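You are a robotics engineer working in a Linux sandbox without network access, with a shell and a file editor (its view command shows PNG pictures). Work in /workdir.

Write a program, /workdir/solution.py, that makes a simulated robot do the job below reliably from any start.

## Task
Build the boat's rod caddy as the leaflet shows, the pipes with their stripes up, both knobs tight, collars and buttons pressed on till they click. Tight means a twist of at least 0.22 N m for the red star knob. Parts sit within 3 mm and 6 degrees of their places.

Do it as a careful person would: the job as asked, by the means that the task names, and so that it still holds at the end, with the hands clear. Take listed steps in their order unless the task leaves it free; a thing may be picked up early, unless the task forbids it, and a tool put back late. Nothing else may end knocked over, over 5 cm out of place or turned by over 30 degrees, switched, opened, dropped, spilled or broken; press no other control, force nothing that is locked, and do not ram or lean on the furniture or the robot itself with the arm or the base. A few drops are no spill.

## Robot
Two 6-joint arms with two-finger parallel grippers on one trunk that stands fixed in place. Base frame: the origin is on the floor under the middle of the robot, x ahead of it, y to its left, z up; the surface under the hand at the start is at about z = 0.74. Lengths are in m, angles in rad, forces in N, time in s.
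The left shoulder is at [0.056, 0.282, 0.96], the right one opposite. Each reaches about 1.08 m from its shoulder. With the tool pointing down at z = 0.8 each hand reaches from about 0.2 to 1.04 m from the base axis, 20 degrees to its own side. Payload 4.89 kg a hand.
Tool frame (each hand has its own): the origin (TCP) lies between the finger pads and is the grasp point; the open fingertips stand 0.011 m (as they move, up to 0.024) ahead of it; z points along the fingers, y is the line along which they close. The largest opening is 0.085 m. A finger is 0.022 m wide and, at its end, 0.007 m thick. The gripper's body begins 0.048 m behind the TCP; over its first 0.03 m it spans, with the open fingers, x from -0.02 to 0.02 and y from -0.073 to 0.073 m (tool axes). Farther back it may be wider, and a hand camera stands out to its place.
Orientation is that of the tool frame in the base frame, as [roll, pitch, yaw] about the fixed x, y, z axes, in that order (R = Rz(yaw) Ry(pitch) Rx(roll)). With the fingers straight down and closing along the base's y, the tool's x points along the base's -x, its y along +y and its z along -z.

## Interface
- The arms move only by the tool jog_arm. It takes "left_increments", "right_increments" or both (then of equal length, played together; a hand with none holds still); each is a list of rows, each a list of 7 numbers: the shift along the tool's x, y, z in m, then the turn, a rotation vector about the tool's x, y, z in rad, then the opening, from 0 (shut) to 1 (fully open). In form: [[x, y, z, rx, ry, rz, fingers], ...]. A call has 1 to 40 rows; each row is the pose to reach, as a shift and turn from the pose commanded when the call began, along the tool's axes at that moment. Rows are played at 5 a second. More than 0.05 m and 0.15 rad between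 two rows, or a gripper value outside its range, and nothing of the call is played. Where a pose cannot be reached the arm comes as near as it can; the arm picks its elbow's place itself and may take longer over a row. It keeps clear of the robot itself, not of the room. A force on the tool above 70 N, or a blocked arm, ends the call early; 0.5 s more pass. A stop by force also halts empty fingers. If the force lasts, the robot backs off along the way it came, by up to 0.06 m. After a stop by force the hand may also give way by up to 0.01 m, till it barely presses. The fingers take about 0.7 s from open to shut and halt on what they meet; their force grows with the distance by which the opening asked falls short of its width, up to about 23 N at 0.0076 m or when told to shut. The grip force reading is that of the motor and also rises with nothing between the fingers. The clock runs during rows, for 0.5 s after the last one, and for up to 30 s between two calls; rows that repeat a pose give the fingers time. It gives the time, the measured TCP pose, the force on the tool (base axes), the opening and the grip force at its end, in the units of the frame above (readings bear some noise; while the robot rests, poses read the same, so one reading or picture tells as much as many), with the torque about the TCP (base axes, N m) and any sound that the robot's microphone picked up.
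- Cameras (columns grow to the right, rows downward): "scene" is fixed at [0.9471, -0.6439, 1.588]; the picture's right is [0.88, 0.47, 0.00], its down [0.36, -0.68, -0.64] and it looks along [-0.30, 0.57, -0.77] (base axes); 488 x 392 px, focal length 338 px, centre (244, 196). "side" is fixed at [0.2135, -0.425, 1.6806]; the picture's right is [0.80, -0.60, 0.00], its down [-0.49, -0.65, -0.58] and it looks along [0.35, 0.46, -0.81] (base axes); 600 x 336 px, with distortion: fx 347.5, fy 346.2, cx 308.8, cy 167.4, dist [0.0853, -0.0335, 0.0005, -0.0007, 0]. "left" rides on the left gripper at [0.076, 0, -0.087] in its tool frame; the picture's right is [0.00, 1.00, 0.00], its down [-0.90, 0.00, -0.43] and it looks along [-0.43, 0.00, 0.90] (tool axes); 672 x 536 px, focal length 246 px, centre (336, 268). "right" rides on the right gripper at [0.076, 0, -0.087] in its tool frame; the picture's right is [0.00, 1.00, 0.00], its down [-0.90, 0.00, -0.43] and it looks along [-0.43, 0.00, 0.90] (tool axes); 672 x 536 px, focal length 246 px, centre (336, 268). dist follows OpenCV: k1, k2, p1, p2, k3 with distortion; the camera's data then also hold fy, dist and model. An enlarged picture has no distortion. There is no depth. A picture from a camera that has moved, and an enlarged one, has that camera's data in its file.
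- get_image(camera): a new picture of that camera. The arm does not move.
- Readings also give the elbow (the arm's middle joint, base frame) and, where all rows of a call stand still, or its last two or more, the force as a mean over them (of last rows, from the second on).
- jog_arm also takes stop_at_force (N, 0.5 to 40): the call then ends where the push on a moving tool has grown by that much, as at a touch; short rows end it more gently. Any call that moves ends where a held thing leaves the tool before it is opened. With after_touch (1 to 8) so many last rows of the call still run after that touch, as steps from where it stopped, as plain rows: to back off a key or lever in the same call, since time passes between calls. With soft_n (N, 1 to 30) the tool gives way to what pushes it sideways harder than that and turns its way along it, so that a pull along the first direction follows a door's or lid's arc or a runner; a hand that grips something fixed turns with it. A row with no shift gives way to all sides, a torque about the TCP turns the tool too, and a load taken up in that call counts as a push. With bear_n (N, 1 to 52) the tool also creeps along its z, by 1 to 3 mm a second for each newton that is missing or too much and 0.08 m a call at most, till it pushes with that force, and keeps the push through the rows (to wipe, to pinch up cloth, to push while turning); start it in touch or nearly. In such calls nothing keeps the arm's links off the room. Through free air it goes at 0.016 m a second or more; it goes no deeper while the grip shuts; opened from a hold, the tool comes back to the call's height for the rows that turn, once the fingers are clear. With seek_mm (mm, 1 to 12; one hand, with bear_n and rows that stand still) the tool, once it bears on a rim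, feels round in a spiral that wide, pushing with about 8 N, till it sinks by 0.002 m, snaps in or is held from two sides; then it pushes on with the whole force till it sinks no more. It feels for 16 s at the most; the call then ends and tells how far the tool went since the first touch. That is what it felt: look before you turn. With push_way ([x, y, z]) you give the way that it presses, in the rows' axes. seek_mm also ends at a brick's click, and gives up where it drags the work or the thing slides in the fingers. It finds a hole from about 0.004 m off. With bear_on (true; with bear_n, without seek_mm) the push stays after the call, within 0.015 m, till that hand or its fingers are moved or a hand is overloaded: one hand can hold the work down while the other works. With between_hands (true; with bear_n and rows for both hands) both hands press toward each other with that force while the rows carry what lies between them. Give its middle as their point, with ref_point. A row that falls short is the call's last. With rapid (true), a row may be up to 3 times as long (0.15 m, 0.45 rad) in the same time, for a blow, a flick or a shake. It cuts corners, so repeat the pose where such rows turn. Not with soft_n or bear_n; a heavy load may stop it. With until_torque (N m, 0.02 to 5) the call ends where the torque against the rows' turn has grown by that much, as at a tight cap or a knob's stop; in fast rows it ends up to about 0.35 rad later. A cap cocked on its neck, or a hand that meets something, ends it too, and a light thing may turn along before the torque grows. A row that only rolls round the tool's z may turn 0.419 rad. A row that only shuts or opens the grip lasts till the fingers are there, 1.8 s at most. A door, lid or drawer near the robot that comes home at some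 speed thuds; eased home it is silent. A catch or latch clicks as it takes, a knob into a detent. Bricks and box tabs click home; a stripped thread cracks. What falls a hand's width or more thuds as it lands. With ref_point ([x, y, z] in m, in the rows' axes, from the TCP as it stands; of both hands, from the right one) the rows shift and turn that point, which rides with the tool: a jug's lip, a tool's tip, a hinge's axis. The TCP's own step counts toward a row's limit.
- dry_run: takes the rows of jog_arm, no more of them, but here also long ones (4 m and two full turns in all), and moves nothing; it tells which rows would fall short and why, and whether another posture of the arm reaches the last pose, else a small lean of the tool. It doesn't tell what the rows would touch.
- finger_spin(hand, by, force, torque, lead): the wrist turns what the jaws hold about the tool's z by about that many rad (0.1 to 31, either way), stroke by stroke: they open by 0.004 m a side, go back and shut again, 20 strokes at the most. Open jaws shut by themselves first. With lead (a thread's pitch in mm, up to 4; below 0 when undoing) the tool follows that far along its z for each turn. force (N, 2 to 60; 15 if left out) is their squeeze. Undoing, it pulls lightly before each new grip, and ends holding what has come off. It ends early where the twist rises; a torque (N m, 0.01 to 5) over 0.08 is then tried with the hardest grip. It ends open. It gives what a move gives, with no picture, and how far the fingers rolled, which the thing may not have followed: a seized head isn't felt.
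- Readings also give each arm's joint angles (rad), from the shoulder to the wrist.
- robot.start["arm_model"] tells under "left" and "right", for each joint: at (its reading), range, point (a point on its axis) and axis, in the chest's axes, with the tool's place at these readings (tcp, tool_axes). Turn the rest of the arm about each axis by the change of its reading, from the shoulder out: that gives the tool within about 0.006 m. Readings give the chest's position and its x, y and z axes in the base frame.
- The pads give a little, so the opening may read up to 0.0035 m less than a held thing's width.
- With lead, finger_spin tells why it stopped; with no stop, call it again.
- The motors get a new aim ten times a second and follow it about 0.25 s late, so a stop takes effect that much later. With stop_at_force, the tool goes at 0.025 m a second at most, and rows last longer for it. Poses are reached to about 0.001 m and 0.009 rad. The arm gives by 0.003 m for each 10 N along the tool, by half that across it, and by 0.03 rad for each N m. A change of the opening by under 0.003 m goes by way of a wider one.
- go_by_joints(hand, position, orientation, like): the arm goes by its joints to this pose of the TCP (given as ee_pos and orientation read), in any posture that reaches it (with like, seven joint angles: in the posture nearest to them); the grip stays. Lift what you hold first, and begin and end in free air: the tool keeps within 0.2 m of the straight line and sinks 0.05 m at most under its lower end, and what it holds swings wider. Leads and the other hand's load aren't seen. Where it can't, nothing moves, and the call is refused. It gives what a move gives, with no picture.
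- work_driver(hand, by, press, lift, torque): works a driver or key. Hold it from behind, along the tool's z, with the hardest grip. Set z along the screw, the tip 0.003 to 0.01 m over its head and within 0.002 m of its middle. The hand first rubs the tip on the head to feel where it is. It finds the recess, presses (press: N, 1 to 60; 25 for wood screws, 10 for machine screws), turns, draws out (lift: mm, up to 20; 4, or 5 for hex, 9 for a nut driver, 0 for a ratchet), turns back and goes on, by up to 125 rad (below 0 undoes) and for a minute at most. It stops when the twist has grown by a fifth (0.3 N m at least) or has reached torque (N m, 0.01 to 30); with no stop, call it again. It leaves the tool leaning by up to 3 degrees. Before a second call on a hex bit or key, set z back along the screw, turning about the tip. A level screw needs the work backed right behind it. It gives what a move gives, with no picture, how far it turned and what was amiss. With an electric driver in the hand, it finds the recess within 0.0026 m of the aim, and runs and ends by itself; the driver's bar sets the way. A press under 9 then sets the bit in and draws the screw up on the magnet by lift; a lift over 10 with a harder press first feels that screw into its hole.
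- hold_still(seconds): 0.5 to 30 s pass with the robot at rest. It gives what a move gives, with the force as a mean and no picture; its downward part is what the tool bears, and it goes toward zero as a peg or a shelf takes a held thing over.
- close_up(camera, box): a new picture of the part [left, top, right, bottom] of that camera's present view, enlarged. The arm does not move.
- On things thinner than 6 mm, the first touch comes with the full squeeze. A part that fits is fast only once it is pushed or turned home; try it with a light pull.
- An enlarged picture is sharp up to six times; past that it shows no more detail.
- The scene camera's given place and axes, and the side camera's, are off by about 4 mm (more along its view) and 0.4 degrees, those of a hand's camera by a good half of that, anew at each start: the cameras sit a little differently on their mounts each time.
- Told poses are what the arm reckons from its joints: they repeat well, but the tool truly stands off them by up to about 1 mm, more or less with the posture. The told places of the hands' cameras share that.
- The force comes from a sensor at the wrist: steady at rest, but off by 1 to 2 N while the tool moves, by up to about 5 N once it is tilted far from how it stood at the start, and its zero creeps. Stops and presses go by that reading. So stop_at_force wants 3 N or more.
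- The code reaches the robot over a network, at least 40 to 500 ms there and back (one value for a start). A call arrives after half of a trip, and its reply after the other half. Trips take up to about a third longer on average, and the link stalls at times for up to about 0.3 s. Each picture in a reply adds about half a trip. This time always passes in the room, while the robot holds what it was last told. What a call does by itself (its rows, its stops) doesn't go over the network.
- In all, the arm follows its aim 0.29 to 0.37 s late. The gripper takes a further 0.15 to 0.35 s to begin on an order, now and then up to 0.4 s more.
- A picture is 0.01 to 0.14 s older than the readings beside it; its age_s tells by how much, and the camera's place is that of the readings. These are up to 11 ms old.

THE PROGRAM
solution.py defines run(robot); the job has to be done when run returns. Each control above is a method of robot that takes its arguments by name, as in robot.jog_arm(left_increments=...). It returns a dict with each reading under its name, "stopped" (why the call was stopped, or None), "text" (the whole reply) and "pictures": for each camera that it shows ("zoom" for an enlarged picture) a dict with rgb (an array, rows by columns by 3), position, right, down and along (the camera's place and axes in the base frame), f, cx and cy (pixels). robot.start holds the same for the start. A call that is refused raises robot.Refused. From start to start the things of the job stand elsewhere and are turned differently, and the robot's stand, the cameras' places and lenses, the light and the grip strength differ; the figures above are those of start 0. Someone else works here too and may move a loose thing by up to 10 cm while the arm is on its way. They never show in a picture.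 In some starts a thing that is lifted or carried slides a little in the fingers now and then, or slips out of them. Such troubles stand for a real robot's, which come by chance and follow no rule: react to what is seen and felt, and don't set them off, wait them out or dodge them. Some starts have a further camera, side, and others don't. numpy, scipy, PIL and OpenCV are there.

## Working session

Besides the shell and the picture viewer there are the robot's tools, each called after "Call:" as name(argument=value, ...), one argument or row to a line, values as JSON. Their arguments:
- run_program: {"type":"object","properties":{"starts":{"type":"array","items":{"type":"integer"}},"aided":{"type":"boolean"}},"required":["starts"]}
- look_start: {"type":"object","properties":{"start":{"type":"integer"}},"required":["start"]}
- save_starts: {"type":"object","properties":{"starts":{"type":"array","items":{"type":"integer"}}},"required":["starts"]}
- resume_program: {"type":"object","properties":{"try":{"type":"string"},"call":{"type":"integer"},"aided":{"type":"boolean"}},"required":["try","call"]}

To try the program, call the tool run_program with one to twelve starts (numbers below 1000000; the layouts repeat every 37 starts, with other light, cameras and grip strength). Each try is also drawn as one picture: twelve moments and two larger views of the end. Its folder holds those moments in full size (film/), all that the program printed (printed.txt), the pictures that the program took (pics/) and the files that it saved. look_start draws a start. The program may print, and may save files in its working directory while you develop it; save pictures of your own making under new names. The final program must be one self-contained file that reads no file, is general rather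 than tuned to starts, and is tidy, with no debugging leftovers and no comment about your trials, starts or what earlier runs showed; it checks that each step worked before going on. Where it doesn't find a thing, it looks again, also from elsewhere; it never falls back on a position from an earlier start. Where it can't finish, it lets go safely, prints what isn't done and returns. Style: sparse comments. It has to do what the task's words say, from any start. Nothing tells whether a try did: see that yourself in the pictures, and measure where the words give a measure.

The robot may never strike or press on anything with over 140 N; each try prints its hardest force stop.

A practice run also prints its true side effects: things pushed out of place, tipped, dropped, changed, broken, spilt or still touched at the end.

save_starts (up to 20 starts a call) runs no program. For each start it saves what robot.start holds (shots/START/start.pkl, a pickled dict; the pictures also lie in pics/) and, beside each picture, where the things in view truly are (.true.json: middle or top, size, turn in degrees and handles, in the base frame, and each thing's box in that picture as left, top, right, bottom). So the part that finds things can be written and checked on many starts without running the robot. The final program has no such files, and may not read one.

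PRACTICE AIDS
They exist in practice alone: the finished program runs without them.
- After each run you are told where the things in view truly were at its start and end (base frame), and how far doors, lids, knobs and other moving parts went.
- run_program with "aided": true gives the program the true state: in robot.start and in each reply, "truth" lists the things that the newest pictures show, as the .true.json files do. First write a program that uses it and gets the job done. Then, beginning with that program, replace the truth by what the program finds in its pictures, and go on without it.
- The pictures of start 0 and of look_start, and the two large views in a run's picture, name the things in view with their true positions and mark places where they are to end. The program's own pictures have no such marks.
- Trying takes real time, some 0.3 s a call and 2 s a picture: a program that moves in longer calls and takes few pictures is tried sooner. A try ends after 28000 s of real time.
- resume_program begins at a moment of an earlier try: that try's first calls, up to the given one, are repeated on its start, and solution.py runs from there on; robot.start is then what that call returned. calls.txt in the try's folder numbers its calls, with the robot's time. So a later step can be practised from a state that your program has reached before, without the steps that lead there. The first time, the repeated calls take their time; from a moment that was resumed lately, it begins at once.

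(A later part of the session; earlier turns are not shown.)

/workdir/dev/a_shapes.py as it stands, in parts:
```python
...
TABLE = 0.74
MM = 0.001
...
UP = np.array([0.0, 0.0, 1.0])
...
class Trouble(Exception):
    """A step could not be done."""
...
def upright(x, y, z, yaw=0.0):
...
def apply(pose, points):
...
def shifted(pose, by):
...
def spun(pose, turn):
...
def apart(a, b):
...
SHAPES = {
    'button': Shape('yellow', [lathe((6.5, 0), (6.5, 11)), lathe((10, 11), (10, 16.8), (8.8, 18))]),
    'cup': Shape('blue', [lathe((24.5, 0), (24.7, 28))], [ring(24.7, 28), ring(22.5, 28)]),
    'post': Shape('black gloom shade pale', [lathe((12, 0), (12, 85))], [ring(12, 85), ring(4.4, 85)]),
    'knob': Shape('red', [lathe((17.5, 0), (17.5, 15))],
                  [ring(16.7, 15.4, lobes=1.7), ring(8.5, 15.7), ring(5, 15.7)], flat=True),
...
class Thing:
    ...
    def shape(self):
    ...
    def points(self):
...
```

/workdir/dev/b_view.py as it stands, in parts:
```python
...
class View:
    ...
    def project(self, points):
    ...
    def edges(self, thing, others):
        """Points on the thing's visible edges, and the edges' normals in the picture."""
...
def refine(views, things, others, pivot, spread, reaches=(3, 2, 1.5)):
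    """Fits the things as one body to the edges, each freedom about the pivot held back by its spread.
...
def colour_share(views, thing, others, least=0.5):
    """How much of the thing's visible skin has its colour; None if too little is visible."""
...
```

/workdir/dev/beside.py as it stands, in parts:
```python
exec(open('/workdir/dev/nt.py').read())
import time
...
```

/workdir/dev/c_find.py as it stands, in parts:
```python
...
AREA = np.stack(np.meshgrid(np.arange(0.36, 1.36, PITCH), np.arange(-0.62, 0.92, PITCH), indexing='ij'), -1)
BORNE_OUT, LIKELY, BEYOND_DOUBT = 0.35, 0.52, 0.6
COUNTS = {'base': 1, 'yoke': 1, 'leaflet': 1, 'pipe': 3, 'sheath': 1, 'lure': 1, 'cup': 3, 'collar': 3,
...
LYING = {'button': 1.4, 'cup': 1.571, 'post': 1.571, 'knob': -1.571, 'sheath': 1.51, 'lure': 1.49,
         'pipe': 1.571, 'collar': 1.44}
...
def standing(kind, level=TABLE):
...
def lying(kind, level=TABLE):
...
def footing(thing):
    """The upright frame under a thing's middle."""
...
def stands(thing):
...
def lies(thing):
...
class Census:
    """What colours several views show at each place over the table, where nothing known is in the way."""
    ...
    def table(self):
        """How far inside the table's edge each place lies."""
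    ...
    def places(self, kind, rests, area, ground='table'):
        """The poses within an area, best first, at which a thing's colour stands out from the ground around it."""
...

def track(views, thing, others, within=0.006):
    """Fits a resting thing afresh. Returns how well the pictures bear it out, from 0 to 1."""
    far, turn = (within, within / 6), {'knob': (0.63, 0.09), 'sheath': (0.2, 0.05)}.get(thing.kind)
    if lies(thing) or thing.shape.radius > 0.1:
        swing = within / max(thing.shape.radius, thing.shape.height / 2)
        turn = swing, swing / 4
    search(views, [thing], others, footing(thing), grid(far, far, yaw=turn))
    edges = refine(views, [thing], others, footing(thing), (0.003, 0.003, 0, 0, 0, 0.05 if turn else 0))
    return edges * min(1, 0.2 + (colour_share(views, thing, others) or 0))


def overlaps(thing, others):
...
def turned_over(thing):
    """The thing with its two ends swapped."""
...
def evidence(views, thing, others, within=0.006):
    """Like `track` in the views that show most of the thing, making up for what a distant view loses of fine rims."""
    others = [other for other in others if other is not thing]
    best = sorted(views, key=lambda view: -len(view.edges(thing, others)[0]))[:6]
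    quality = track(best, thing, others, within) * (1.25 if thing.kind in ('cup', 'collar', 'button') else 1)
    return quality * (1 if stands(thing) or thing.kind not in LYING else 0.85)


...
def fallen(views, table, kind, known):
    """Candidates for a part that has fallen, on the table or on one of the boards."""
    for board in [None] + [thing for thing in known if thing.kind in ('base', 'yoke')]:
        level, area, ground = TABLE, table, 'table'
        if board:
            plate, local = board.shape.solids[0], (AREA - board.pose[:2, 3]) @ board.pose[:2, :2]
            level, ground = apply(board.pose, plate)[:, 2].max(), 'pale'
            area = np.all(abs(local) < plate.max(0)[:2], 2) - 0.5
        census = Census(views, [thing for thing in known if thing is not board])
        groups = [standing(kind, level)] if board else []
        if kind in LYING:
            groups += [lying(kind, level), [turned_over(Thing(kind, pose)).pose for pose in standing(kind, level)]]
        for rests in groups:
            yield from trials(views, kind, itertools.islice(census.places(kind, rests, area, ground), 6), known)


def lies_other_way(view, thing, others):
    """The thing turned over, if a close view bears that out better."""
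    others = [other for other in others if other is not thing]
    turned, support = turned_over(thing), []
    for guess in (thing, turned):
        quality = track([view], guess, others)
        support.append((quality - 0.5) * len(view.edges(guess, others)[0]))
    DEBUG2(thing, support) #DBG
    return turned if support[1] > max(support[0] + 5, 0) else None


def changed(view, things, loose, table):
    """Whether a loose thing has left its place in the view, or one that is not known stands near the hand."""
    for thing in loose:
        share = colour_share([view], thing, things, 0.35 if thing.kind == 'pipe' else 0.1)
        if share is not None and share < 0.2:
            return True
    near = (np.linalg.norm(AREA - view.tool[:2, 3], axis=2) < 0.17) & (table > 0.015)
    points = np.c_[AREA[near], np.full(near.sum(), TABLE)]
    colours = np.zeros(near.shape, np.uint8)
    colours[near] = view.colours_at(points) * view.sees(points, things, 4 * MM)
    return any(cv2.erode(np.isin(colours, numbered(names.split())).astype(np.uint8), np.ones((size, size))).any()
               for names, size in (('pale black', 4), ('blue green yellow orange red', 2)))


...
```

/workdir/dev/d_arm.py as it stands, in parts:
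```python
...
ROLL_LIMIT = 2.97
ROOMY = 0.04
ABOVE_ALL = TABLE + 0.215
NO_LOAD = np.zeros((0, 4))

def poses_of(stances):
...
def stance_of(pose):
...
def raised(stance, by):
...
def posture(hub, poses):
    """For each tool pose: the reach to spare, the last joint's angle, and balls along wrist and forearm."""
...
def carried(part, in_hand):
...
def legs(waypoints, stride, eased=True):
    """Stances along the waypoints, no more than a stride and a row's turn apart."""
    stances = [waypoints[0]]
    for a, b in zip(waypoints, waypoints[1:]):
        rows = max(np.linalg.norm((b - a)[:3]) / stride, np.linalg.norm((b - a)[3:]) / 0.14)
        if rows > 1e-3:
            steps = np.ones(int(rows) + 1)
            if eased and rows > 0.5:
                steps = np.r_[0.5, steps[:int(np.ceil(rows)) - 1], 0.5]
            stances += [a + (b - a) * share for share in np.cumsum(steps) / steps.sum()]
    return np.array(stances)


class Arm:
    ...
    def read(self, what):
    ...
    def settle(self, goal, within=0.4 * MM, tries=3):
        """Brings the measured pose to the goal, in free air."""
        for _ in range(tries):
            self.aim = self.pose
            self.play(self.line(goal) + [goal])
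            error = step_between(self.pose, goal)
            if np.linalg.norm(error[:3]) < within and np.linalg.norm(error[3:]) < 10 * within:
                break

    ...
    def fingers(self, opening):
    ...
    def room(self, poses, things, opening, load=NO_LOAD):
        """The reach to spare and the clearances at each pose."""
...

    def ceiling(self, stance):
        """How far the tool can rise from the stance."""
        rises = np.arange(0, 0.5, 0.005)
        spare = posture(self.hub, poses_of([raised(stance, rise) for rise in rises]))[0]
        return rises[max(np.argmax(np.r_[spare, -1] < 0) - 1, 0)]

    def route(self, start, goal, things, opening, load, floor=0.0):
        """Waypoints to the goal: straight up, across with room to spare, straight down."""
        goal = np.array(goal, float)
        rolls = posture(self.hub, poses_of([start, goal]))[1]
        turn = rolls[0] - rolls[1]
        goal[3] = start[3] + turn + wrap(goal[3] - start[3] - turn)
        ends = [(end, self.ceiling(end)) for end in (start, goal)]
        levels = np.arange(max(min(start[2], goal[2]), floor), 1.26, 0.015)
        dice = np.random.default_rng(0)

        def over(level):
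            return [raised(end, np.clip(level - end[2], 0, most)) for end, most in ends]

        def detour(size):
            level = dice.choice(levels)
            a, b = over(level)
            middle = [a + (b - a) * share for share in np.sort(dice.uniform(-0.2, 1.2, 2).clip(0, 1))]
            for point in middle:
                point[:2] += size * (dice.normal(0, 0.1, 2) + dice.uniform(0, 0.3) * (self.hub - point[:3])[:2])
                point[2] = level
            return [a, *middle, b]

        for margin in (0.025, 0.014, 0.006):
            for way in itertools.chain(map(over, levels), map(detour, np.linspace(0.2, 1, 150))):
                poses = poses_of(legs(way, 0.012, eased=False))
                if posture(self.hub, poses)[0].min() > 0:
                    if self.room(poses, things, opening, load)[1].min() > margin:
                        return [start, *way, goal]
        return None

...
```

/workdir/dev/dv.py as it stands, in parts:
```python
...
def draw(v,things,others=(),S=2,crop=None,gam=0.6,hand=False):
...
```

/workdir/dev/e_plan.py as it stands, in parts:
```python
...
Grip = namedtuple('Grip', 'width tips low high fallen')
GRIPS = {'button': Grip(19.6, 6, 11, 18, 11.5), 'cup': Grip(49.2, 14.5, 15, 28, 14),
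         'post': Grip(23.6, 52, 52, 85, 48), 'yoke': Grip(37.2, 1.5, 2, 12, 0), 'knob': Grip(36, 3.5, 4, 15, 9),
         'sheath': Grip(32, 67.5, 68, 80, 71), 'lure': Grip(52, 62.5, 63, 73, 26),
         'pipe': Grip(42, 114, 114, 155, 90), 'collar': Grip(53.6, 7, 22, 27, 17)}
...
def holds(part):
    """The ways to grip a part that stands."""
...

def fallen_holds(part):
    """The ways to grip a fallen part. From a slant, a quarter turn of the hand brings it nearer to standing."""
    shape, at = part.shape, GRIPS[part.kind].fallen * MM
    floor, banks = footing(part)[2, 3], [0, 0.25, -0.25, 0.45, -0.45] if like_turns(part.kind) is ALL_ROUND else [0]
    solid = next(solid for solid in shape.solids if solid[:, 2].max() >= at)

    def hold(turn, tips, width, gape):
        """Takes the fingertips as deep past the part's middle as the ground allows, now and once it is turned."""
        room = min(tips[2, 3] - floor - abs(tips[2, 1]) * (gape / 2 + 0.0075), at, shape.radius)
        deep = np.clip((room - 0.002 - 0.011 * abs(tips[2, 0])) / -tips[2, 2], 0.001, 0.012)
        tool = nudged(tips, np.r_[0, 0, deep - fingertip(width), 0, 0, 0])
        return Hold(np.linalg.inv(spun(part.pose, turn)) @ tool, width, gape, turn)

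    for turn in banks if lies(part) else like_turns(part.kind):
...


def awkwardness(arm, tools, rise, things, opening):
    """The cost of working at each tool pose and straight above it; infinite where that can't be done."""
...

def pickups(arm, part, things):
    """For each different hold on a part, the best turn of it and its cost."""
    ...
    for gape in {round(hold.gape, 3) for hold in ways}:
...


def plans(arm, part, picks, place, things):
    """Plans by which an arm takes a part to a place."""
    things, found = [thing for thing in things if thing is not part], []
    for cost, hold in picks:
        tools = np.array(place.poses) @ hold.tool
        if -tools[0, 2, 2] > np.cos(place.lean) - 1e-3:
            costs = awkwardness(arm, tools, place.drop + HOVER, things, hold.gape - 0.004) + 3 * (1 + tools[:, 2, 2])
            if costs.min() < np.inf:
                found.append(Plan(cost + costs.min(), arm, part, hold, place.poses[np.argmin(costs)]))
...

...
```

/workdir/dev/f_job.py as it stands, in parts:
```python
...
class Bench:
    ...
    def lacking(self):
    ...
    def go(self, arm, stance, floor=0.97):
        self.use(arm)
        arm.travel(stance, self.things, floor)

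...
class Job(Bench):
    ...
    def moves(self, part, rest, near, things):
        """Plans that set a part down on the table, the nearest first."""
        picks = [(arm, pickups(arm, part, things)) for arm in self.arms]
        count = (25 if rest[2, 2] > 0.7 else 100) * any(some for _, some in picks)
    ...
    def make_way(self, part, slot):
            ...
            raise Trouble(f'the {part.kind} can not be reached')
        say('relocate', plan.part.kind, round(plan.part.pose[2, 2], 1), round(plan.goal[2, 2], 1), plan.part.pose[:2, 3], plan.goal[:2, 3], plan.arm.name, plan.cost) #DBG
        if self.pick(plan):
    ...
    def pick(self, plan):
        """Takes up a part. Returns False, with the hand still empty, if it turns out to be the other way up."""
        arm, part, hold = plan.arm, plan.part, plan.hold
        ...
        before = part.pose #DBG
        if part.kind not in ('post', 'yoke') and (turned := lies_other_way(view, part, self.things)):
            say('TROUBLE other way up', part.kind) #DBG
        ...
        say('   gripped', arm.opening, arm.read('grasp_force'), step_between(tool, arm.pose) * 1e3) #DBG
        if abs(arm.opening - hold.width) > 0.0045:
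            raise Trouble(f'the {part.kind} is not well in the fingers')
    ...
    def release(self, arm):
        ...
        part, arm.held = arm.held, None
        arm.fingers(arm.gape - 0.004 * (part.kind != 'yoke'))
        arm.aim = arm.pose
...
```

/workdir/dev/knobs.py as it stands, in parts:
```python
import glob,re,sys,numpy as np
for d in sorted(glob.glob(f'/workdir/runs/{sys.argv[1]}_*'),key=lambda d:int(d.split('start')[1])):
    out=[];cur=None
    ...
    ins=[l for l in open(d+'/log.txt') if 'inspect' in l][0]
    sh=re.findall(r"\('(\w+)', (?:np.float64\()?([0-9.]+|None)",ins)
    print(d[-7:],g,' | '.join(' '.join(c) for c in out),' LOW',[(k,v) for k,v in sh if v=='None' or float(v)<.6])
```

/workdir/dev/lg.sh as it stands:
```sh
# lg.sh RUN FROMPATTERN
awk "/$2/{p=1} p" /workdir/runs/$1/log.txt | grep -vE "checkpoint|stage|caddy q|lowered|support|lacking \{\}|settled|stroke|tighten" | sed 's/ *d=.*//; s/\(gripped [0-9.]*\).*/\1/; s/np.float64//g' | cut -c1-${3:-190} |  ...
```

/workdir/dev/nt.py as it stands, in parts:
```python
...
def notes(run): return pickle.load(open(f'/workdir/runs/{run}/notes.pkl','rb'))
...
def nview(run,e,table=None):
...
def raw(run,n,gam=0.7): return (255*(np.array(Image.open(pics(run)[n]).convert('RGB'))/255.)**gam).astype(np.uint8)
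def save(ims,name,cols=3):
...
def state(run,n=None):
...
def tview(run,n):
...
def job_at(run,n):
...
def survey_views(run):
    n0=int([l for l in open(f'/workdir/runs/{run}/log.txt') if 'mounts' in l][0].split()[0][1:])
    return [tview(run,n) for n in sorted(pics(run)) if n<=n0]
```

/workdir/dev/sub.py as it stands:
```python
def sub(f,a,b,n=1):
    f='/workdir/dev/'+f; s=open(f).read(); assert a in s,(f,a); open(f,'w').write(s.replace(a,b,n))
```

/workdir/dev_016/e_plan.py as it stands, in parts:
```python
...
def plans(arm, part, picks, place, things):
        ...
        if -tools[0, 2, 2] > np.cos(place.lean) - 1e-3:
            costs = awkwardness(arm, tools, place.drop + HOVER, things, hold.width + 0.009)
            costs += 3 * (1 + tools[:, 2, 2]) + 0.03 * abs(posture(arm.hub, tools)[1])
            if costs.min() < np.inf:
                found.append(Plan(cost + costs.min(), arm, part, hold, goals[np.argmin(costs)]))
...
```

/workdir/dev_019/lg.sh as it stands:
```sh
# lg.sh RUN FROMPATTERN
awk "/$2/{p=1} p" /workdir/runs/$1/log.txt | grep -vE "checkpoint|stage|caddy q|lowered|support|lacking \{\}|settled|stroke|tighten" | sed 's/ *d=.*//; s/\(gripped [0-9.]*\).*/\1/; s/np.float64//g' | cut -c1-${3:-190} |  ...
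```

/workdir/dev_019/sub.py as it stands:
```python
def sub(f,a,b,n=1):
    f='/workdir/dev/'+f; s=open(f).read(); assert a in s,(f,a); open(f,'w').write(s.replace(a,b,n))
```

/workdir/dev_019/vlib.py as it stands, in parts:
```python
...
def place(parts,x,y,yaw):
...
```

```bash
cd /workdir; cat > dev/ev.py <<'EOF'
"""python3 dev/ev.py RUNPREFIX: events per drop"""
import sys,glob,re,os
for d in sorted(glob.glob(f'/workdir/runs/{sys.argv[1]}_*'),key=lambda d:int(d.split('start')[1])):
    print(os.path.basename(d),end=''); on=False; last=None
    for l in open(d+'/log.txt'):
        l=l.replace('np.float64','').strip(); n=l.split()[0]; o=None
        if 'DROP' in l:
            v=[float(x) for x in re.findall(r'-?\d+\.\d*',l)]; k=l.split()[2]; on=True
            print(f"\n  {n} {k} @({v[0]-v[3]:.2f},{v[1]-v[4]:.2f},h{v[2]-.74:.2f}):",end=''); b=v[3:5]; last=None; continue
        if 'best_of' in l and on:
            m=re.findall(r"\('(\w+)', \(?([0-9.]+)\)?, \[([-0-9.]+), ([-0-9.]+), ([-0-9.]+)\], \(?([-0-9.]+)",l)
            o=' '.join(f"[{x[0]} q{x[1]} {float(x[2])-b[0]:.2f},{float(x[3])-b[1]:.2f},{float(x[4])-.74:.2f} u{x[5]}]" for x in m) or '?'
        elif 'TROUBLE' in l and 'dropped' not in l and 'moved' not in l: o=n+'!'+l.split('TROUBLE ')[1].replace('the ','')
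        elif 'relocate' in l and on: o='R'+l.split()[2][:2]
        elif 'GIVEUP' in l: o='GIVEUP'; 
        elif 'RESULT' in l and on and 'False' not in l: o='OK'; on=False
        if o and o!=last: print(' '+o,end='')
        if o and o!='?': last=o
        elif o: last=o
    print()
EOF
python3 dev/ev.py 020 | sed 's/#[0-9]*!\([a-z]* can not be reached\)/UNREACH/g; s/#[0-9]*!no [a-z]* is to be seen/UNSEEN/g; s/\(UNREACH \)\+/UNREACH /g; s/\(? UNSEEN \)\+/UNSEEN /g' | cut -c1-330
```

```text
020_start37
  #35 button @(-0.15,-0.03,h0.06): [button q0.66 -0.14,-0.04,0.00 u1.0] #84!button is not home [button q0.76 -0.00,-0.07,0.02 u1.0] #129!button is not home [button q0.69 -0.06,-0.16,0.00 u1.0] GIVEUP
  #156 button @(-0.04,0.05,h0.09): [button q0.78 -0.08,0.13,0.00 u1.0] OK
  #210 knob @(-0.09,0.18,h0.19): ? Rkn Rco UNREACH ? UNREACH ? GIVEUP ? OK
  #424 post @(0.01,-0.23,h0.16): [post q0.76 0.03,-0.30,0.00 u-0.0] ? Rpo OK UNSEEN UNSEEN UNSEEN GIVEUP
  #695 sheath @(-0.01,-0.11,h0.16): [sheath q0.78 0.17,-0.13,0.00 u0.1] Rlu UNREACH GIVEUP OK
  #771 pipe @(-0.07,0.24,h0.16): ? [collar q0.85 -0.03,0.46,0.00 u1.0] ? [button q0.82 -0.07,-0.16,0.00 u0.2] ? OK UNSEEN UNSEEN UNSEEN GIVEUP
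020_start38
  #140 cup @(0.10,-0.17,h0.07): [cup q0.8 0.11,-0.20,0.00 u1.0] OK
  #178 post @(0.00,-0.20,h0.16): [post q0.97 -0.02,-0.20,0.02 u1.0] OK
  #273 knob @(-0.14,-0.08,h0.16): ? OK UNSEEN UNSEEN UNSEEN GIVEUP
  #475 sheath @(-0.06,-0.27,h0.16): ? [sheath q0.37 0.04,-0.35,0.00 u0.1] Rlu UNSEEN [sheath q0.81 0.03,-0.34,0.00 u0.1] Rlu Rsh OK
  #648 pipe @(0.03,0.22,h0.21): [pipe q0.82 0.03,0.36,0.00 u-0.0] Rpi GIVEUP
  #694 collar @(-0.07,0.24,h0.21): [collar q0.79 -0.12,0.31,0.00 u1.0] OK
020_start39
  #36 button @(-0.07,0.02,h0.06): [button q1.12 -0.07,0.03,0.00 u1.0] OK
  #91 collar @(-0.10,0.08,h0.06): [collar q0.88 -0.10,0.07,0.00 u1.0] Rco OK
  #143 cup @(-0.05,-0.08,h0.07): [cup q0.61 -0.08,-0.11,0.00 u1.0] #157!cup is no longer there [cup q0.63 -0.08,-0.11,0.00 u1.0] #170!other way up cup Rpo Rcu [cup q0.82 -0.08,-0.43,0.00 u1.0] OK
  #241 cup @(-0.04,-0.15,h0.18): [cup q0.84 -0.04,-0.16,0.02 u1.0] OK
  #277 cup @(-0.05,-0.18,h0.25): [cup q0.83 -0.05,-0.18,0.02 u1.0] OK
  #333 post @(0.09,-0.25,h0.16): [post q0.95 0.09,-0.25,0.00 u1.0] OK
  #456 knob @(-0.01,-0.19,h0.16): [knob q0.89 -0.03,-0.19,0.12 u1.0] OK
  #538 sheath @(0.00,-0.08,h0.16): [sheath q0.82 0.00,-0.05,0.12 u0.1] Rsh OK
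  #591 lure @(0.01,-0.29,h0.16): [lure q0.76 0.08,-0.30,0.00 u0.1] Rlu OK
  #685 pipe @(0.10,0.26,h0.21): [pipe q0.81 0.06,0.42,0.00 u-0.0] Rpi OK
  #749 collar @(-0.10,0.44,h0.22): [collar q0.85 -0.06,0.42,0.00 u-1.0] Rco #766!collar is not well in fingers Rco #782!collar is not well in fingers GIVEUP OK
020_start40
  #36 button @(-0.05,-0.20,h0.12): [button q0.62 -0.09,-0.19,0.00 u1.0] OK
  #93 post @(-0.10,-0.35,h0.12): [post q0.96 -0.10,-0.34,0.00 u1.0] [button q0.6 -0.09,-0.19,0.00 u1.0] #158!button is not home OK
  #199 cup @(-0.04,-0.33,h0.14): [cup q1.03 -0.04,-0.32,0.00 u-0.0] Rcu OK
  #286 cup @(0.11,-0.26,h0.12): #300!cup is no longer there [cup q0.88 0.12,-0.26,0.00 u1.0] OK
  #401 knob @(-0.14,-0.06,h0.15): ? OK UNSEEN UNSEEN UNSEEN GIVEUP
  #594 sheath @(-0.10,-0.20,h0.15): UNSEEN ? GIVEUP
  #701 lure @(0.00,-0.13,h0.14): [lure q0.85 0.00,-0.14,0.06 u1.0] #716!lure is no longer there [lure q0.99 0.00,-0.14,0.06 u1.0] #730!lure is no longer there [lure q0.8 0.00,-0.13,0.06 u1.0] GIVEUP
  #756 pipe @(0.00,-0.02,h0.16): ? [pipe q0.55 0.00,-0.03,0.03 u1.0] OK
  #832 pipe @(0.02,0.20,h0.16): [pipe q0.64 0.25,0.07,0.00 u-0.0] Rpi #846!other way up pipe Rpi OK
  #901 collar @(0.02,0.05,h0.21): [collar q0.6 0.08,0.07,0.00 u1.0] OK #949!other way up collar #957!collar is not well in fingers #973!collar is not well in fingers #989!collar is not well in fingers GIVEUP
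020_start42
  #35 button @(-0.07,-0.02,h0.12): [button q0.96 -0.07,0.11,0.00 u1.0] OK UNREACH GIVEUP UNREACH GIVEUP
  #173 cup @(-0.04,-0.10,h0.19): [cup q0.61 0.01,0.60,0.00 u-0.0] Rcu ? [cup q0.56 -0.08,-0.12,0.00 u-0.0] Rpo #218!post left fingers ? [post q0.8 0.11,-0.32,0.00 u-0.0] [knob q0.65 0.15,-0.21,0.00 u1.0] ? [cup q0.62 -0.07,-0.12,0.00 u-1.0] Rpi Rcu #258!cup is no longer there ? [cup q0.57 -0.07,-0.12,0.00 u-0.0] GIVEUP OK
  #341 post @(0.07,-0.33,h0.12): [post q0.83 0.10,-0.28,0.00 u-0.0] Rpo OK
  #442 knob @(0.08,-0.21,h0.16): [knob q0.96 0.09,-0.22,0.00 u1.0] #474!knob left fingers [knob q1.0 -0.07,-0.44,0.00 u1.0] OK #571!right arm finds no free way #577!right arm finds no free way #580!right arm finds no free way #583!right arm finds no free way #586!right arm finds no free way #589!right arm finds no free way #592!
020_start54
  #36 button @(-0.08,-0.05,h0.06): [button q0.93 -0.08,-0.16,0.00 u1.0] OK #88!other way up button
  #162 cup @(-0.08,-0.25,h0.12): [cup q0.92 -0.08,-0.24,0.00 u-0.0] Rcu OK
  #234 cup @(-0.06,-0.35,h0.16): [cup q0.78 -0.06,-0.37,0.00 u1.0] OK
  #290 post @(0.04,-0.17,h0.16): [post q0.61 0.49,-0.61,0.00 u-1.0] Rco UNREACH GIVEUP
020_start55 #100!button left fingers #166!right arm finds no free way #169!right arm finds no free way #172!right arm finds no free way #175!right arm finds no free way #178!right arm finds no free way #181!right arm finds no free way
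020_start56
  #54 button @(-0.07,-0.04,h0.07): [button q0.76 -0.10,-0.14,0.00 u1.0] OK
  #94 button @(-0.06,-0.02,h0.07): [button q0.75 -0.07,-0.01,0.00 u1.0] Rkn UNREACH GIVEUP OK #189!cup is not well in fingers #258!yoke left fingers
  #294 knob @(-0.09,-0.13,h0.16): [knob q0.75 -0.12,-0.04,0.00 u1.0] OK
  #443 sheath @(0.02,-0.16,h0.16): ? [sheath q0.78 0.16,-0.22,0.00 u0.1] UNREACH GIVEUP
  #497 lure @(0.00,-0.17,h0.16): ? [lure q0.36 -0.00,-0.19,0.12 u1.0] #530!lure is no longer there UNSEEN ? [lure q0.36 0.01,-0.19,0.12 u1.0] GIVEUP OK
  #619 pipe @(-0.02,0.08,h0.19): ? [pipe q0.39 -0.13,0.06,0.00 u-0.0] Rpi [pipe q0.9 -0.12,0.04,0.00 u1.0] OK
```

```bash
cd /workdir; sh dev/lg.sh 020_start42 DROP 140 | sed -n 2,14p | sed 's/ | above.*//'; grep -E "^#(56[0-9]|57[0-7]) " runs/020_start42/log.txt | grep -v stroke | cut -c1-150 | tail -8; awk '$1>=570 && $1<=575' runs/020_start42/trace.txt | cut -c1-170; sh dev/lg.sh 020_start55 "left the fin" 170 | head -22 | sed 's/ | above.*//'; awk '$1>=165 && $1<=168' runs/020_start55/trace.txt | cut -c1-170
```

```text
#35 DROP button [0.65 0.07 0.86] base [0.72 0.09]
#36 TROUBLE dropped
#45 gone button [ 0.57 -0.04  0.75]
#45    best_of 1 [('button', (0.96), [0.648, 0.2, 0.74], (1.0))] next []
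#45 == button -62.5 left cost 1.45 [ 0.58  0.05  0.77 -0.52 -0.    0.  ] [ 0.52 -0.    0.  ]
#65 relocate pipe 1.0 1.0 [0.58 0.2 ] [0.71 0.44] left 2.3141
#78 relocate pipe 1.0 1.0 [0.58 0.14] [ 0.62 -0.08] right 2.2659
#92 TROUBLE the button can not be reached
#101 TROUBLE the button can not be reached
#110 TROUBLE the button can not be reached
#119 GIVEUP button
#119 TROUBLE moved
#128 TROUBLE the button can not be reached
#562 checkpoint t 1247.0
#562 relocate knob 1.0 1.0 [ 0.81 -0.13] [0.62 0.31] right 1.3161
#566    support knob 1.0 [21.  -1.8]
#566    above q=0.67 d=[ -0.23  -0.77   0.     0.     0.   274.48]
#570    gripped 0.0344 32.5 [  0.37  -1.3   -0.04  22.2   -0.08 100.44]
#571 TROUBLE the right arm finds no free way
#573    lowered 5.2 [-0.1  0.6  1.2] [-0.06 -0.01  0.04] True False
#577 TROUBLE the right arm finds no free way
570 t1265.8 jog_arm r  n2 [ 0. -0.  0. -0.  0. -0.  0.] -> [ 811.6 -131.5  768.7] F[0.4, 0.6, 0.7] M[-0.05, 0.09, 0.04] w0.0344 g32.5 
571 t1267.3 jog_arm r {'stop_at_force': 15} n4 [ -3.58  -0.   -12.5   -0.     0.    -0.     0.  ] -> [ 811.7 -131.5  781.9] F[0.3, 0.1, 0.5] M[0.02, 0.05, 0.01] w0.0344 g
572 t1268.8 jog_arm r {'stop_at_force': 15} n2 [-0.  0.  0. -0.  0. -0.  0.] -> [ 811.7 -131.5  781.8] F[0.4, 0.4, 0.1] M[-0.01, 0.07, 0.0] w0.0344 g32.6 
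573 t1271.2 jog_arm r {'stop_at_force': 3} n12 [ 4.98 -0.11 17.4  -0.    0.   -0.    0.  ] -> [ 811.6 -131.4  768.9] F[-0.1, 0.6, 1.2] M[-0.06, -0.01, 0.04] w0.0344 g32.4
574 t1273.0 jog_arm r  n2 [-0. -0.  0. -0.  0. -0. 45.] -> [ 811.6 -131.4  768.9] F[0.3, 0.7, 0.4] M[-0.05, 0.06, 0.04] w0.0452 g0.0 
575 t1274.2 jog_arm r  n2 [-0. -0.  0. -0. -0. -0. 45.] -> [ 811.7 -131.4  768.6] F[0.0, 0.0, 0.3] M[0.03, 0.01, 0.0] w0.0452 g0.0 

#100 TROUBLE the button left the fingers
#109 gone button [0.72 0.17 0.9 ]
#109    best_of 51 [] next [0.33 0.33]
#109    best_of 1 [('button', (0.75), [0.847, 0.118, 0.74], (1.0))] next []
#109 lacking {'pipe': 1}
#116    best_of 55 [] next [0.36 0.33]
#116 lacking {'pipe': 1}
#122    best_of 55 [] next [0.37 0.37]
#122 lacking {'pipe': 1}
#129    best_of 55 [] next [0.37 0.36]
#129 lacking {'pipe': 1}
#129 == button 87.5 right cost 6.94 [0.84 0.12 0.77 0.   0.28 0.  ] [2.1  0.28 0.  ]
#132    changed
#132 TROUBLE moved
#141    best_of 51 [] next [0.33 0.31]
#141 lacking {'pipe': 1}
#148    best_of 52 [] next [0.33 0.31]
#148 lacking {'pipe': 1}
#154    best_of 53 [] next [0.33 0.31]
#154 lacking {'pipe': 1}
#161    best_of 52 [] next [0.37 0.34]
165 t505.2 jog_arm r  n1 [ 0.  -0.   0.   0.  -0.   0.  32.9] -> [844.1 117.5 957.5] F[0.8, 0.5, -0.1] M[-0.05, 0.09, -0.03] w0.0329 g0.1 
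166 tNone close_up r {'camera': 'right'} 
167 t507.0 jog_arm r  n2 [ 0.   0.   0.   0.  -0.   0.  32.9] -> [844.1 117.5 957.5] F[0.1, 0.0, -0.1] M[0.01, 0.01, -0.01] w0.0329 g0.0 
168 t508.1 jog_arm r  n1 [ 0.  -0.   0.   0.  -0.   0.  32.9] -> [844.1 117.5 957.5] F[0.3, 0.0, -0.2] M[0.02, 0.03, -0.01] w0.0329 g0.0 
```

```bash
cd /workdir; g(){ awk -v a=$2 -v b=$3 '{n=substr($1,2)+0} n>=a && n<=b' runs/020_start$1/log.txt | grep -vE "checkpoint|stage|caddy q|lacking|settled|stroke|tighten|changed" | sed 's/np.float64//g; s/  */ /g' | cut -c1-${4:-110}; echo; }; g 37 62 84; g 39 758 766; g 40 710 716; g 38 657 672; g 40 945 957
```

```text
#64 lowered 8.0 [ 0. -0.7 1.7] [0.09 0. 0.01] True False
#68 lowered 7.9 [ 0.9 -1. 1.9] [0.04 0.06 0. ] True False
#69 pressed 799.3 [ 0.3 -1.6 2.5] False
#76 pressed 795.2 [-3.4 1. 11.2] False
#82 pressed 795.8 [-4.1 -0.2 13.1] False
#84 seated q=0.12 d=[0.4 0.69 6.86]
#84 RESULT False False
#84 TROUBLE the button is not home

#759 gone collar [0.71 0.65 0.75]
#759 best_of 20 [('collar', (0.85), [0.762, 0.562, 0.74], (-1.0))] next [0.54 0.38]
#759 relocate collar -1.0 0.1 [0.76 0.56] [0.73 0.56] left 2.3606
#763 support collar -1.0 [ 30. -17.]
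#763 above q=0.85 d=[ 0.47 -0.4 0. 0. 0. 0. ]
#766 gripped 0.05 27.5 [ 0.91 0.34 -1.07 -1.99 -1.56 -0.82]
#766 TROUBLE the collar is not well in the fingers

#711 gone lure [ 0.74 -0.13 0.75]
#711 best_of 1 [('lure', (0.85), [0.721, 0.055, 0.799], (1.0))] next []
#711 == lure -135 left cost 2.20 [ 0.72 0.06 0.88 -1.05 0.14 0. ] [-1.31 0.14 0. ]
#716 support lure 1.0 [-35.6 -10.89]
#716 above q=0.17 d=[-0.49 0.6 0. 0. -0. -0. ]
#716 TROUBLE the lure is no longer there

#658 gone pipe [0.76 0.42 0.75]
#658 best_of 15 [('pipe', (0.82), [0.752, 0.447, 0.74], (-0.0))] next [0.27 0.16]
#658 relocate pipe -0.0 1.0 [0.75 0.36] [0.74 0.44] left 3.1298
#658 TROUBLE a move was refused: row 10 steps farther than a row can; nothing moved
#667 relocate pipe -0.0 1.0 [0.75 0.36] [0.74 0.44] left 3.1295
#667 TROUBLE a move was refused: row 10 steps farther than a row can; nothing moved

#945 seated q=0.86 d=[-0.25 0.52 -0.35]
#945 RESULT True True
#945 == collar -25 left cost 8.15 [0.81 0.25 0.77 2.88 0.42 0. ] [1.57 0.42 0. ]
#949 support collar 1.0 [-46.34 35.5 ]
#949 TROUBLE other way up collar
#949 relocate collar -1.0 0.1 [0.81 0.26] [0.84 0.32] left 4.7399
#954 support collar -1.0 [ 36.5 -37. ]
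#954 above q=0.84 d=[-0.12 -0.06 0. 0. 0. 0. ]
#957 gripped 0.0504 38.3 [ 0.43 0.22 -0.56 1.37 1.5 -3.57]
#957 TROUBLE the collar is not well in the fingers
```

```bash
cd /workdir; grep -E "support button" runs/020_start{37,40,54,56,42}/log.txt runs/019_start13/log.txt | sed 's/runs.0.._start//; s/.log.txt//; s/ *support button//' | tr '\n' ';'; cat > /tmp/t.py <<'EOF'
exec(open('/workdir/dev/nt.py').read())
ims=[]
for r in ('020_start37','020_start40','020_start56'):
    for e in notes(r):
        if e['tag']=='above' and len(ims)<12:
            v,th=nview(r,e); t=min(th,key=lambda t:apart(t.pose,v.tool))
            if t.kind=='button':
                c=v.project(apply(t.pose,UP*.009)).astype(int); im=raw(r,e['n'])[max(c[1]-60,0):c[1]+60,c[0]-60:c[0]+60].copy()
                im=cv2.resize(im,(180,180)); cv2.putText(im,f"{r[-2:]} {e['n']}",(2,14),0,.5,(255,255,255)); ims.append(im)
save(ims,'m.png',6)
EOF
python3 /tmp/t.py
```

```text
37:#30 1.0 [23.5  -5.92];37:#49 1.0 [ -1.  -15.5];37:#97 1.0 [ 4.  -0.5];37:#151 1.0 [28.5 -1. ];37:#171 1.0 [24.5 -5.5];37:#190 1.0 [-3.5 -4. ];40:#31 1.0 [21.9 -9.6];40:#50 1.0 [25.5 -5. ];40:#69 1.0 [30. -6.];40:#108 1.0 [ -1.5  -11.35];40:#171 1.0 [2. 1.];54:#31 1.0 [22.5 -0.5];54:#50 1.0 [19.5 -9. ];54:#69 1.0 [ 23.  -12.8];54:#88 1.0 [-3.   12.17];54:#108 -1.0 [16. -1.];54:#124 0.2 [11.    6.39];54:#139 1.0 [21.5 -0.5];56:#30 1.0 [ 20.5 -10.5];56:#49 1.0 [23.5 -4.5];56:#69 1.0 [ 23.5 -12. ];56:#89 1.0 [ 3. -6.];42:#30 1.0 [22.5 -2.5];42:#50 1.0 [21.5 -5.5];13:#31 1.0 [24. -7.];13:#50 1.0 [ 18.5 -11.5];13:#78 0.2 [12. -7.];13:#106 1.0 [30.5 -8.5];13:#123 1.0 [ 16. -10.];
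```

View /workdir/m.png

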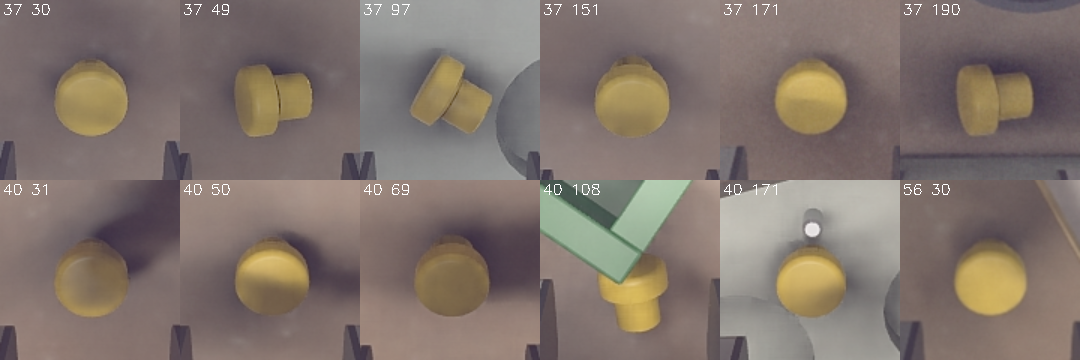

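```bash
cd /workdir; cat > /tmp/p.py <<'EOF'
exec(open('/workdir/dev/sub.py').read())
a,b,c,d,e,f='a_shapes.py','b_view.py','c_find.py','d_arm.py','e_plan.py','f_job.py'
def cut(f,x,y,new):
    s=open('/workdir/dev/'+f).read(); i=s.index(x); j=s.index(y,i); open('/workdir/dev/'+f,'w').write(s[:i]+new+s[j:])
open('/workdir/dev/sub.py','a').write('''
def cut(f,x,y,new):
    s=open('/workdir/dev/'+f).read(); i=s.index(x); j=s.index(y,i); open('/workdir/dev/'+f,'w').write(s[:i]+new+s[j:])
a,b,c,d,e,f='a_shapes.py','b_view.py','c_find.py','d_arm.py','e_plan.py','f_job.py'
''')
sub(c,"BORNE_OUT, LIKELY, BEYOND_DOUBT = 0.35, 0.52, 0.6","BORNE_OUT, LIKELY, CLEAR, BEYOND_DOUBT = 0.35, 0.52, 0.6, 0.85")
s=open('/workdir/dev/'+f).read().replace('BEYOND_DOUBT','CLEAR'); open('/workdir/dev/'+f,'w').write(s)
sub(c,"def track(views, thing, others, within=0.006):","def track(views, thing, others, within=0.006, visible=0.1):")
sub(c,"(colour_share(views, thing, others) or 0))","(colour_share(views, thing, others, visible) or 0))")
sub(c,"track(best, thing, others, within) *","track(best, thing, others, within, 0.5) *")
sub(c,"        level, area, ground = TABLE, table, 'table'\n","        level, area, ground = TABLE, np.minimum(table, 1.13 - np.linalg.norm(AREA, axis=2)), 'table'\n")
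cut(c,"def lies_other_way","def changed",'''def rests_otherwise(view, thing, others):
    """The thing resting in another way, if a close view bears that out better."""
    others, kind = [other for other in others if other is not thing], thing.kind

    def support(guess):
        return (track([view], guess, others) - 0.5) * len(view.edges(guess, others)[0])

    own, guesses = support(thing), [turned_over(thing)]
    if thing.shape.height < 0.04 and track([view], thing, others) < BEYOND_DOUBT:
        rests = standing(kind, 0) + lying(kind, 0)[::2]
        guesses = [Thing(kind, footing(thing) @ rest) for rest in rests]
        guesses += [turned_over(guess) for guess in guesses]
        guesses = [guess for guess in guesses if guess.pose[:3, 2] @ thing.pose[:3, 2] < 0.97]
    supports = [support(guess) for guess in guesses]
    DEBUG2(thing, [own, max(supports), guesses[np.argmax(supports)].pose[2, 2]]) #DBG
    return guesses[np.argmax(supports)] if max(supports) > max(own + 5, 0) else None


''')
sub(f,"(turned := lies_other_way(view, part, self.things))","(turned := rests_otherwise(view, part, self.things))")
sub(f,"if it turns out to be the other way up.","if it turns out to rest in another way.")
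sub(f,"if abs(arm.opening - hold.width) > 0.0045:","if abs(arm.opening - hold.width) > (0.0045 if stands(part) else 0.008):")
sub(f,"arm.fingers(arm.gape - 0.004 * (part.kind != 'yoke'))","arm.fingers(arm.gape if part.kind == 'yoke' else max(arm.gape - 0.004, arm.width + 0.008))")
# arms
sub(d,"rows = max(np.linalg.norm((b - a)[:3]) / stride, np.linalg.norm((b - a)[3:]) / 0.14)",
"yaw, lean, bank = abs(b - a)[3:]\n        rows = max(np.linalg.norm((b - a)[:3]) / stride, np.hypot(yaw + bank, lean) / 0.14)")
cut(d,"    def ceiling(self, stance):","        goal = np.array(goal, float)",'''    def within_limits(self, stance):
        """The stance itself, or the nearest that is within the arm's limits."""
        inward, turn = np.r_[0.03 * (self.hub - stance[:3])[:2], 0, 0, 0, 0], np.array([0, 0, 0, 0.3, 0, 0])
        near = [stance + size * step for size in np.linspace(0, 1, 11) for step in (inward, turn, -turn)]
        return near[np.argmax(posture(self.hub, poses_of(near))[0] > 0)]

    def ceiling(self, stance):
        """How far the tool can rise from the stance."""
        stance, rises = self.within_limits(stance), np.arange(0, 0.5, 0.005)
        spare = posture(self.hub, poses_of([raised(stance, rise) for rise in rises]))[0]
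        return rises[max(np.argmax(np.r_[spare, -1] < 0) - 1, 0)]

    def is_free(self, way, things, opening, load, margin):
        poses = poses_of(legs(way, 0.012, eased=False))
        return posture(self.hub, poses)[0].min() > 0 and self.room(poses, things, opening, load)[1].min() > margin

    def route(self, start, goal, things, opening, load, floor=0.0, margins=MARGINS):
        """Waypoints to the goal: straight up, across with room to spare, straight down."""
''')
sub(d,"ends = [(end, self.ceiling(end)) for end in (start, goal)]","ends = [(self.within_limits(end), self.ceiling(end)) for end in (start, goal)]")
sub(d,"ROOMY = 0.04\n","ROOMY = 0.04\nMARGINS = (0.025, 0.014, 0.006)\n")
cut(d,"        for margin in (0.025, 0.014, 0.006):","        self.aim = self.pose\n        wary",'''        for margin in margins:
            for way in itertools.chain(map(over, levels), map(detour, np.linspace(0.2, 1, 150))):
                if self.is_free(way, things, opening, load, margin):
                    return [start, *way, goal]
        return None

    def kept_low(self, way, things, load):
        """The way, with as much of its first stretch across as is free brought down near the table."""
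        start, first, second = way[:3]
        options = itertools.product(np.arange(start[2] + 0.02, first[2] - 0.03, 0.02), np.arange(0.3, 0.95, 0.1))
        for level, share in sorted(options, key=lambda option: (option[0] - first[2]) * option[1]):
            climb = first + (second - first) * share
            low = [raised(point, level - point[2]) for point in (first, climb)] + [climb]
            if self.is_free(low, things, self.opening, load, MARGINS[0]):
                return [start, *low, *way[2:]]
        return way

    def travel(self, goal, things, floor=0.0, low=False):
        load = carried(self.held, self.in_hand) if self.held else NO_LOAD
        things, opening = [thing for thing in things if thing is not self.held], max(self.asked, self.opening)
        way = self.route(stance_of(self.pose), goal, things, opening, load, floor, MARGINS + (0.001,))
        if way is None:
            raise Trouble(f'the {self.name} arm finds no free way')
        if low:
            way = self.kept_low(way, things, load)
''')
sub(f,"arm.travel(stance, self.things, floor)","arm.travel(stance, self.things, floor, low=bool(arm.held) and not self.lacking())")
# holds
cut(e,"GRIPS = {","LEANS =","""GRIPS = {'button': Grip(19.6, 6, 11, 18, [11.5]), 'cup': Grip(49.2, 14.5, 15, 28, [14]),
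         'post': Grip(23.6, 52, 52, 85, [48, 20, 72]), 'yoke': Grip(37.2, 1.5, 2, 12, []),
         'knob': Grip(36, 3.5, 4, 15, [9]), 'sheath': Grip(32, 67.5, 68, 80, [71, 45, 14]),
         'lure': Grip(52, 62.5, 63, 73, [26, 66]), 'pipe': Grip(42, 114, 114, 155, [90, 50, 130]),
         'collar': Grip(53.6, 7, 22, 27, [17])}
""")
sub(e,"def fallen_holds(part):","def fallen_holds(part, at):")
sub(e,"    shape, at = part.shape, GRIPS[part.kind].fallen * MM\n    floor, banks = footing(part)[2, 3], [0,","    shape, floor = part.shape, footing(part)[2, 3]\n    banks = [0,")
cut(e,"def pickups(arm","def plans(",'''def makeshifts(part, hold):
    """A hold with the jaws less open and set off to either side, for where room is short."""
    pose = spun(part.pose, hold.turn)
    tool = pose @ hold.tool
    for offset in (0, 0.007, -0.007):
        aside = shifted(tool, offset * np.cross(tool[:3, 1], UP))
        yield hold._replace(tool=np.linalg.inv(pose) @ aside, gape=hold.gape - 0.004)


def pickups(arm, part, things, any_way=False):
    """For each different hold on a part, the best turn of it and its cost."""
    if stands(part):
        ways = [(0, hold) for hold in holds(part)]
    else:
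        ways = [(k, hold) for k, at in enumerate(GRIPS[part.kind].fallen) for hold in fallen_holds(part, at * MM)]
    if any_way and part.kind != 'yoke':
        ways += [(extra + 3, other) for extra, hold in ways for other in makeshifts(part, hold)]
    things, best = [thing for thing in things if thing is not part or part.kind != 'yoke'], {}
    for gape in {round(hold.gape, 3) for _, hold in ways}:
        extras, some = zip(*[(extra, hold) for extra, hold in ways if round(hold.gape, 3) == gape])
        tools = np.array([spun(part.pose, hold.turn) @ hold.tool for hold in some])
        for cost, hold in zip(awkwardness(arm, tools, 0.06, things, gape) + extras, some):
            key = tuple(hold.tool.round(3).ravel())
            if cost < best.get(key, [np.inf])[0]:
                best[key] = cost, hold
    return sorted(best.values(), key=lambda pick: pick[0])


''')
sub(e,"    for cost, hold in picks:\n        tools = np.array(place.poses) @ hold.tool\n","    for cost, hold in picks:\n        if len(found) > 12 and cost > min(plan.cost for plan in found):\n            break\n        tools = np.array(place.poses) @ hold.tool\n")
sub(e,"things, hold.gape - 0.004) + 3 * (1 + tools[:, 2, 2])\n","things, hold.width + 0.009)\n            costs += 3 * (1 + tools[:, 2, 2])\n")
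sub(f,"picks = [(arm, pickups(arm, part, things)) for arm in self.arms]","picks = [(arm, pickups(arm, part, things, any_way=True)) for arm in self.arms]")
EOF
python3 /tmp/p.py; grep -n "hold.width + 0.009" dev/e_plan.py; cat > /tmp/t.py <<'EOF'
exec(open('/workdir/dev/nt.py').read())
import time
DEBUG2=lambda t,s: print(t.kind,round(t.pose[2,2],1),np.array(s),end=' | ')
for r in ('020_start37','020_start40','020_start54'):
    tb=state(r)['arms']
    for e in notes(r):
        if e['tag']=='above':
            v=tview(r,e['n']); th=[Thing(*t) for t in e['things']]; t=min(th,key=lambda t:apart(footing(t),v.tool))
            if t.shape.height<.04 and t.kind!='yoke' and track([v],t,th)<.85: print(r[-2:],e['n'],end=' '); rests_otherwise(v,t,th)
print()
DEBUG=lambda *a:0
r='020_start55'; vs=survey_views(r); job=job_at(r,0); known=[t for t in job.things if t.kind in('base','yoke','leaflet')]
print([(t.kind,t.pose[:3,3]) for t in job.things if t.kind in('leaflet','pipe')])
t=Thing('pipe',upright(.972,.113,TABLE)); print(overlaps(t,known),evidence(vs,t,known))
for k in (known,known[:2]): print([np.round(p[:2,3],2).tolist() for p in itertools.islice(Census(vs,k).places('pipe',standing('pipe'),job.table),8)])
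EOF
timeout 560 python3 /tmp/t.py
```

```text
131:            costs = awkwardness(arm, tools, place.drop + HOVER, things, hold.width + 0.009)
37 49 button 1.0 [-4.    7.    0.17] | 37 97 button 1.0 [3.   6.5  0.17] | 37 190 button 1.0 [-1.   13.5   0.17] | 37 205 knob 1.0 [39.   -1.33 -0.  ] | 37 245 knob 1.0 [38.  -0.9 -1. ] | 37 261 collar 1.0 [43. -5. -1.] | Traceback (most recent call last):
  File "/tmp/t.py", line 8, in <module>
    v=tview(r,e['n']); th=[Thing(*t) for t in e['things']]; t=min(th,key=lambda t:apart(footing(t),v.tool))
                                                              ~~~^^^^^^^^^^^^^^^^^^^^^^^^^^^^^^^^^^^^^^^^^^
  File "/tmp/t.py", line 8, in <lambda>
    v=tview(r,e['n']); th=[Thing(*t) for t in e['things']]; t=min(th,key=lambda t:apart(footing(t),v.tool))
                                                                                        ~~~~~~~^^^
  File "<string>", line 438, in footing
  File "<string>", line 208, in shape
KeyError: 'xsheath'
```

```bash
cd /workdir; cat >> dev/nt.py <<'EOF'
for _k in list(SHAPES): SHAPES['x'+_k]=SHAPES[_k]
EOF
cat > /tmp/p.py <<'EOF'
exec(open('/workdir/dev/sub.py').read())
sub(c,'''    edges = refine(views, [thing], others, footing(thing), (0.003, 0.003, 0, 0, 0, 0.05 if turn else 0))
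''','''    pivot = shifted(footing(thing), UP * np.ptp(thing.points()[:, 2]) / 2)
    tilt = 0.1 if lies(thing) and thing.kind in LYING else 0
    edges = refine(views, [thing], others, pivot, (0.003, 0.003, 0, 0, tilt, 0.05 if turn else 0))
''')
EOF
python3 /tmp/p.py; sed -i 's/<.85: print/<.85 and t.kind in ("button","cup"): print/' /tmp/t.py; cat >> /tmp/t.py <<'EOF'
ims=[]
for r,n in (('020_start37',49),('020_start37',97),('020_start40',108)):
    e=[e for e in notes(r) if e['tag']=='above' and e['n']==n][0]; v=tview(r,n); th=[Thing(*t) for t in e['things']]; t=min(th,key=lambda t:apart(footing(t),v.tool))
    u=rests_otherwise(v,t,th) or t; ims.append(draw(v,[u],[],S=3,crop=150))
save(ims,'m.png',3)
EOF
timeout 560 python3 /tmp/t.py
```

```text
37 49 button 1.0 [-4.  36.   0.3] | 37 97 button 1.0 [ 3.   18.5   0.04] | 37 190 button 1.0 [-1.   35.5   0.28] | 40 108 button 1.0 [-4.    4.08  0.21] | 40 171 button 1.0 [4.   8.2  0.08] | 40 194 cup 1.0 [45.2 23.  -1. ] | 40 263 cup 1.0 [34.6   9.75 -1.  ] | 40 300 cup 1.0 [-37.7  -11.3   -0.02] | 40 782 cup 1.0 [-13.53  -0.     0.02] | 54 108 button -1.0 [18.    6.83  0.23] | 54 193 cup 1.0 [15.  18.5 -1. ] | 
[('leaflet', array([1.12, 0.05, 0.87])), ('pipe', array([0.71, 0.39, 0.74])), ('pipe', array([0.62, 0.15, 0.74]))]
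False 0.8122941822173436
[[0.71, 0.39], [0.62, 0.15], [0.59, 0.15], [0.71, 0.36], [0.62, 0.18], [0.62, 0.12], [0.59, 0.12], [0.71, 0.42]]
[[0.71, 0.39], [0.97, 0.11], [0.62, 0.15], [1.03, 0.2], [1.03, 0.05], [1.04, 0.02], [1.06, -0.09], [1.03, 0.08]]
button 1.0 [-10.   36.    0.3] | button 1.0 [ 3.   20.5   0.04] | button 1.0 [-3.  25.   0.3] | 
```

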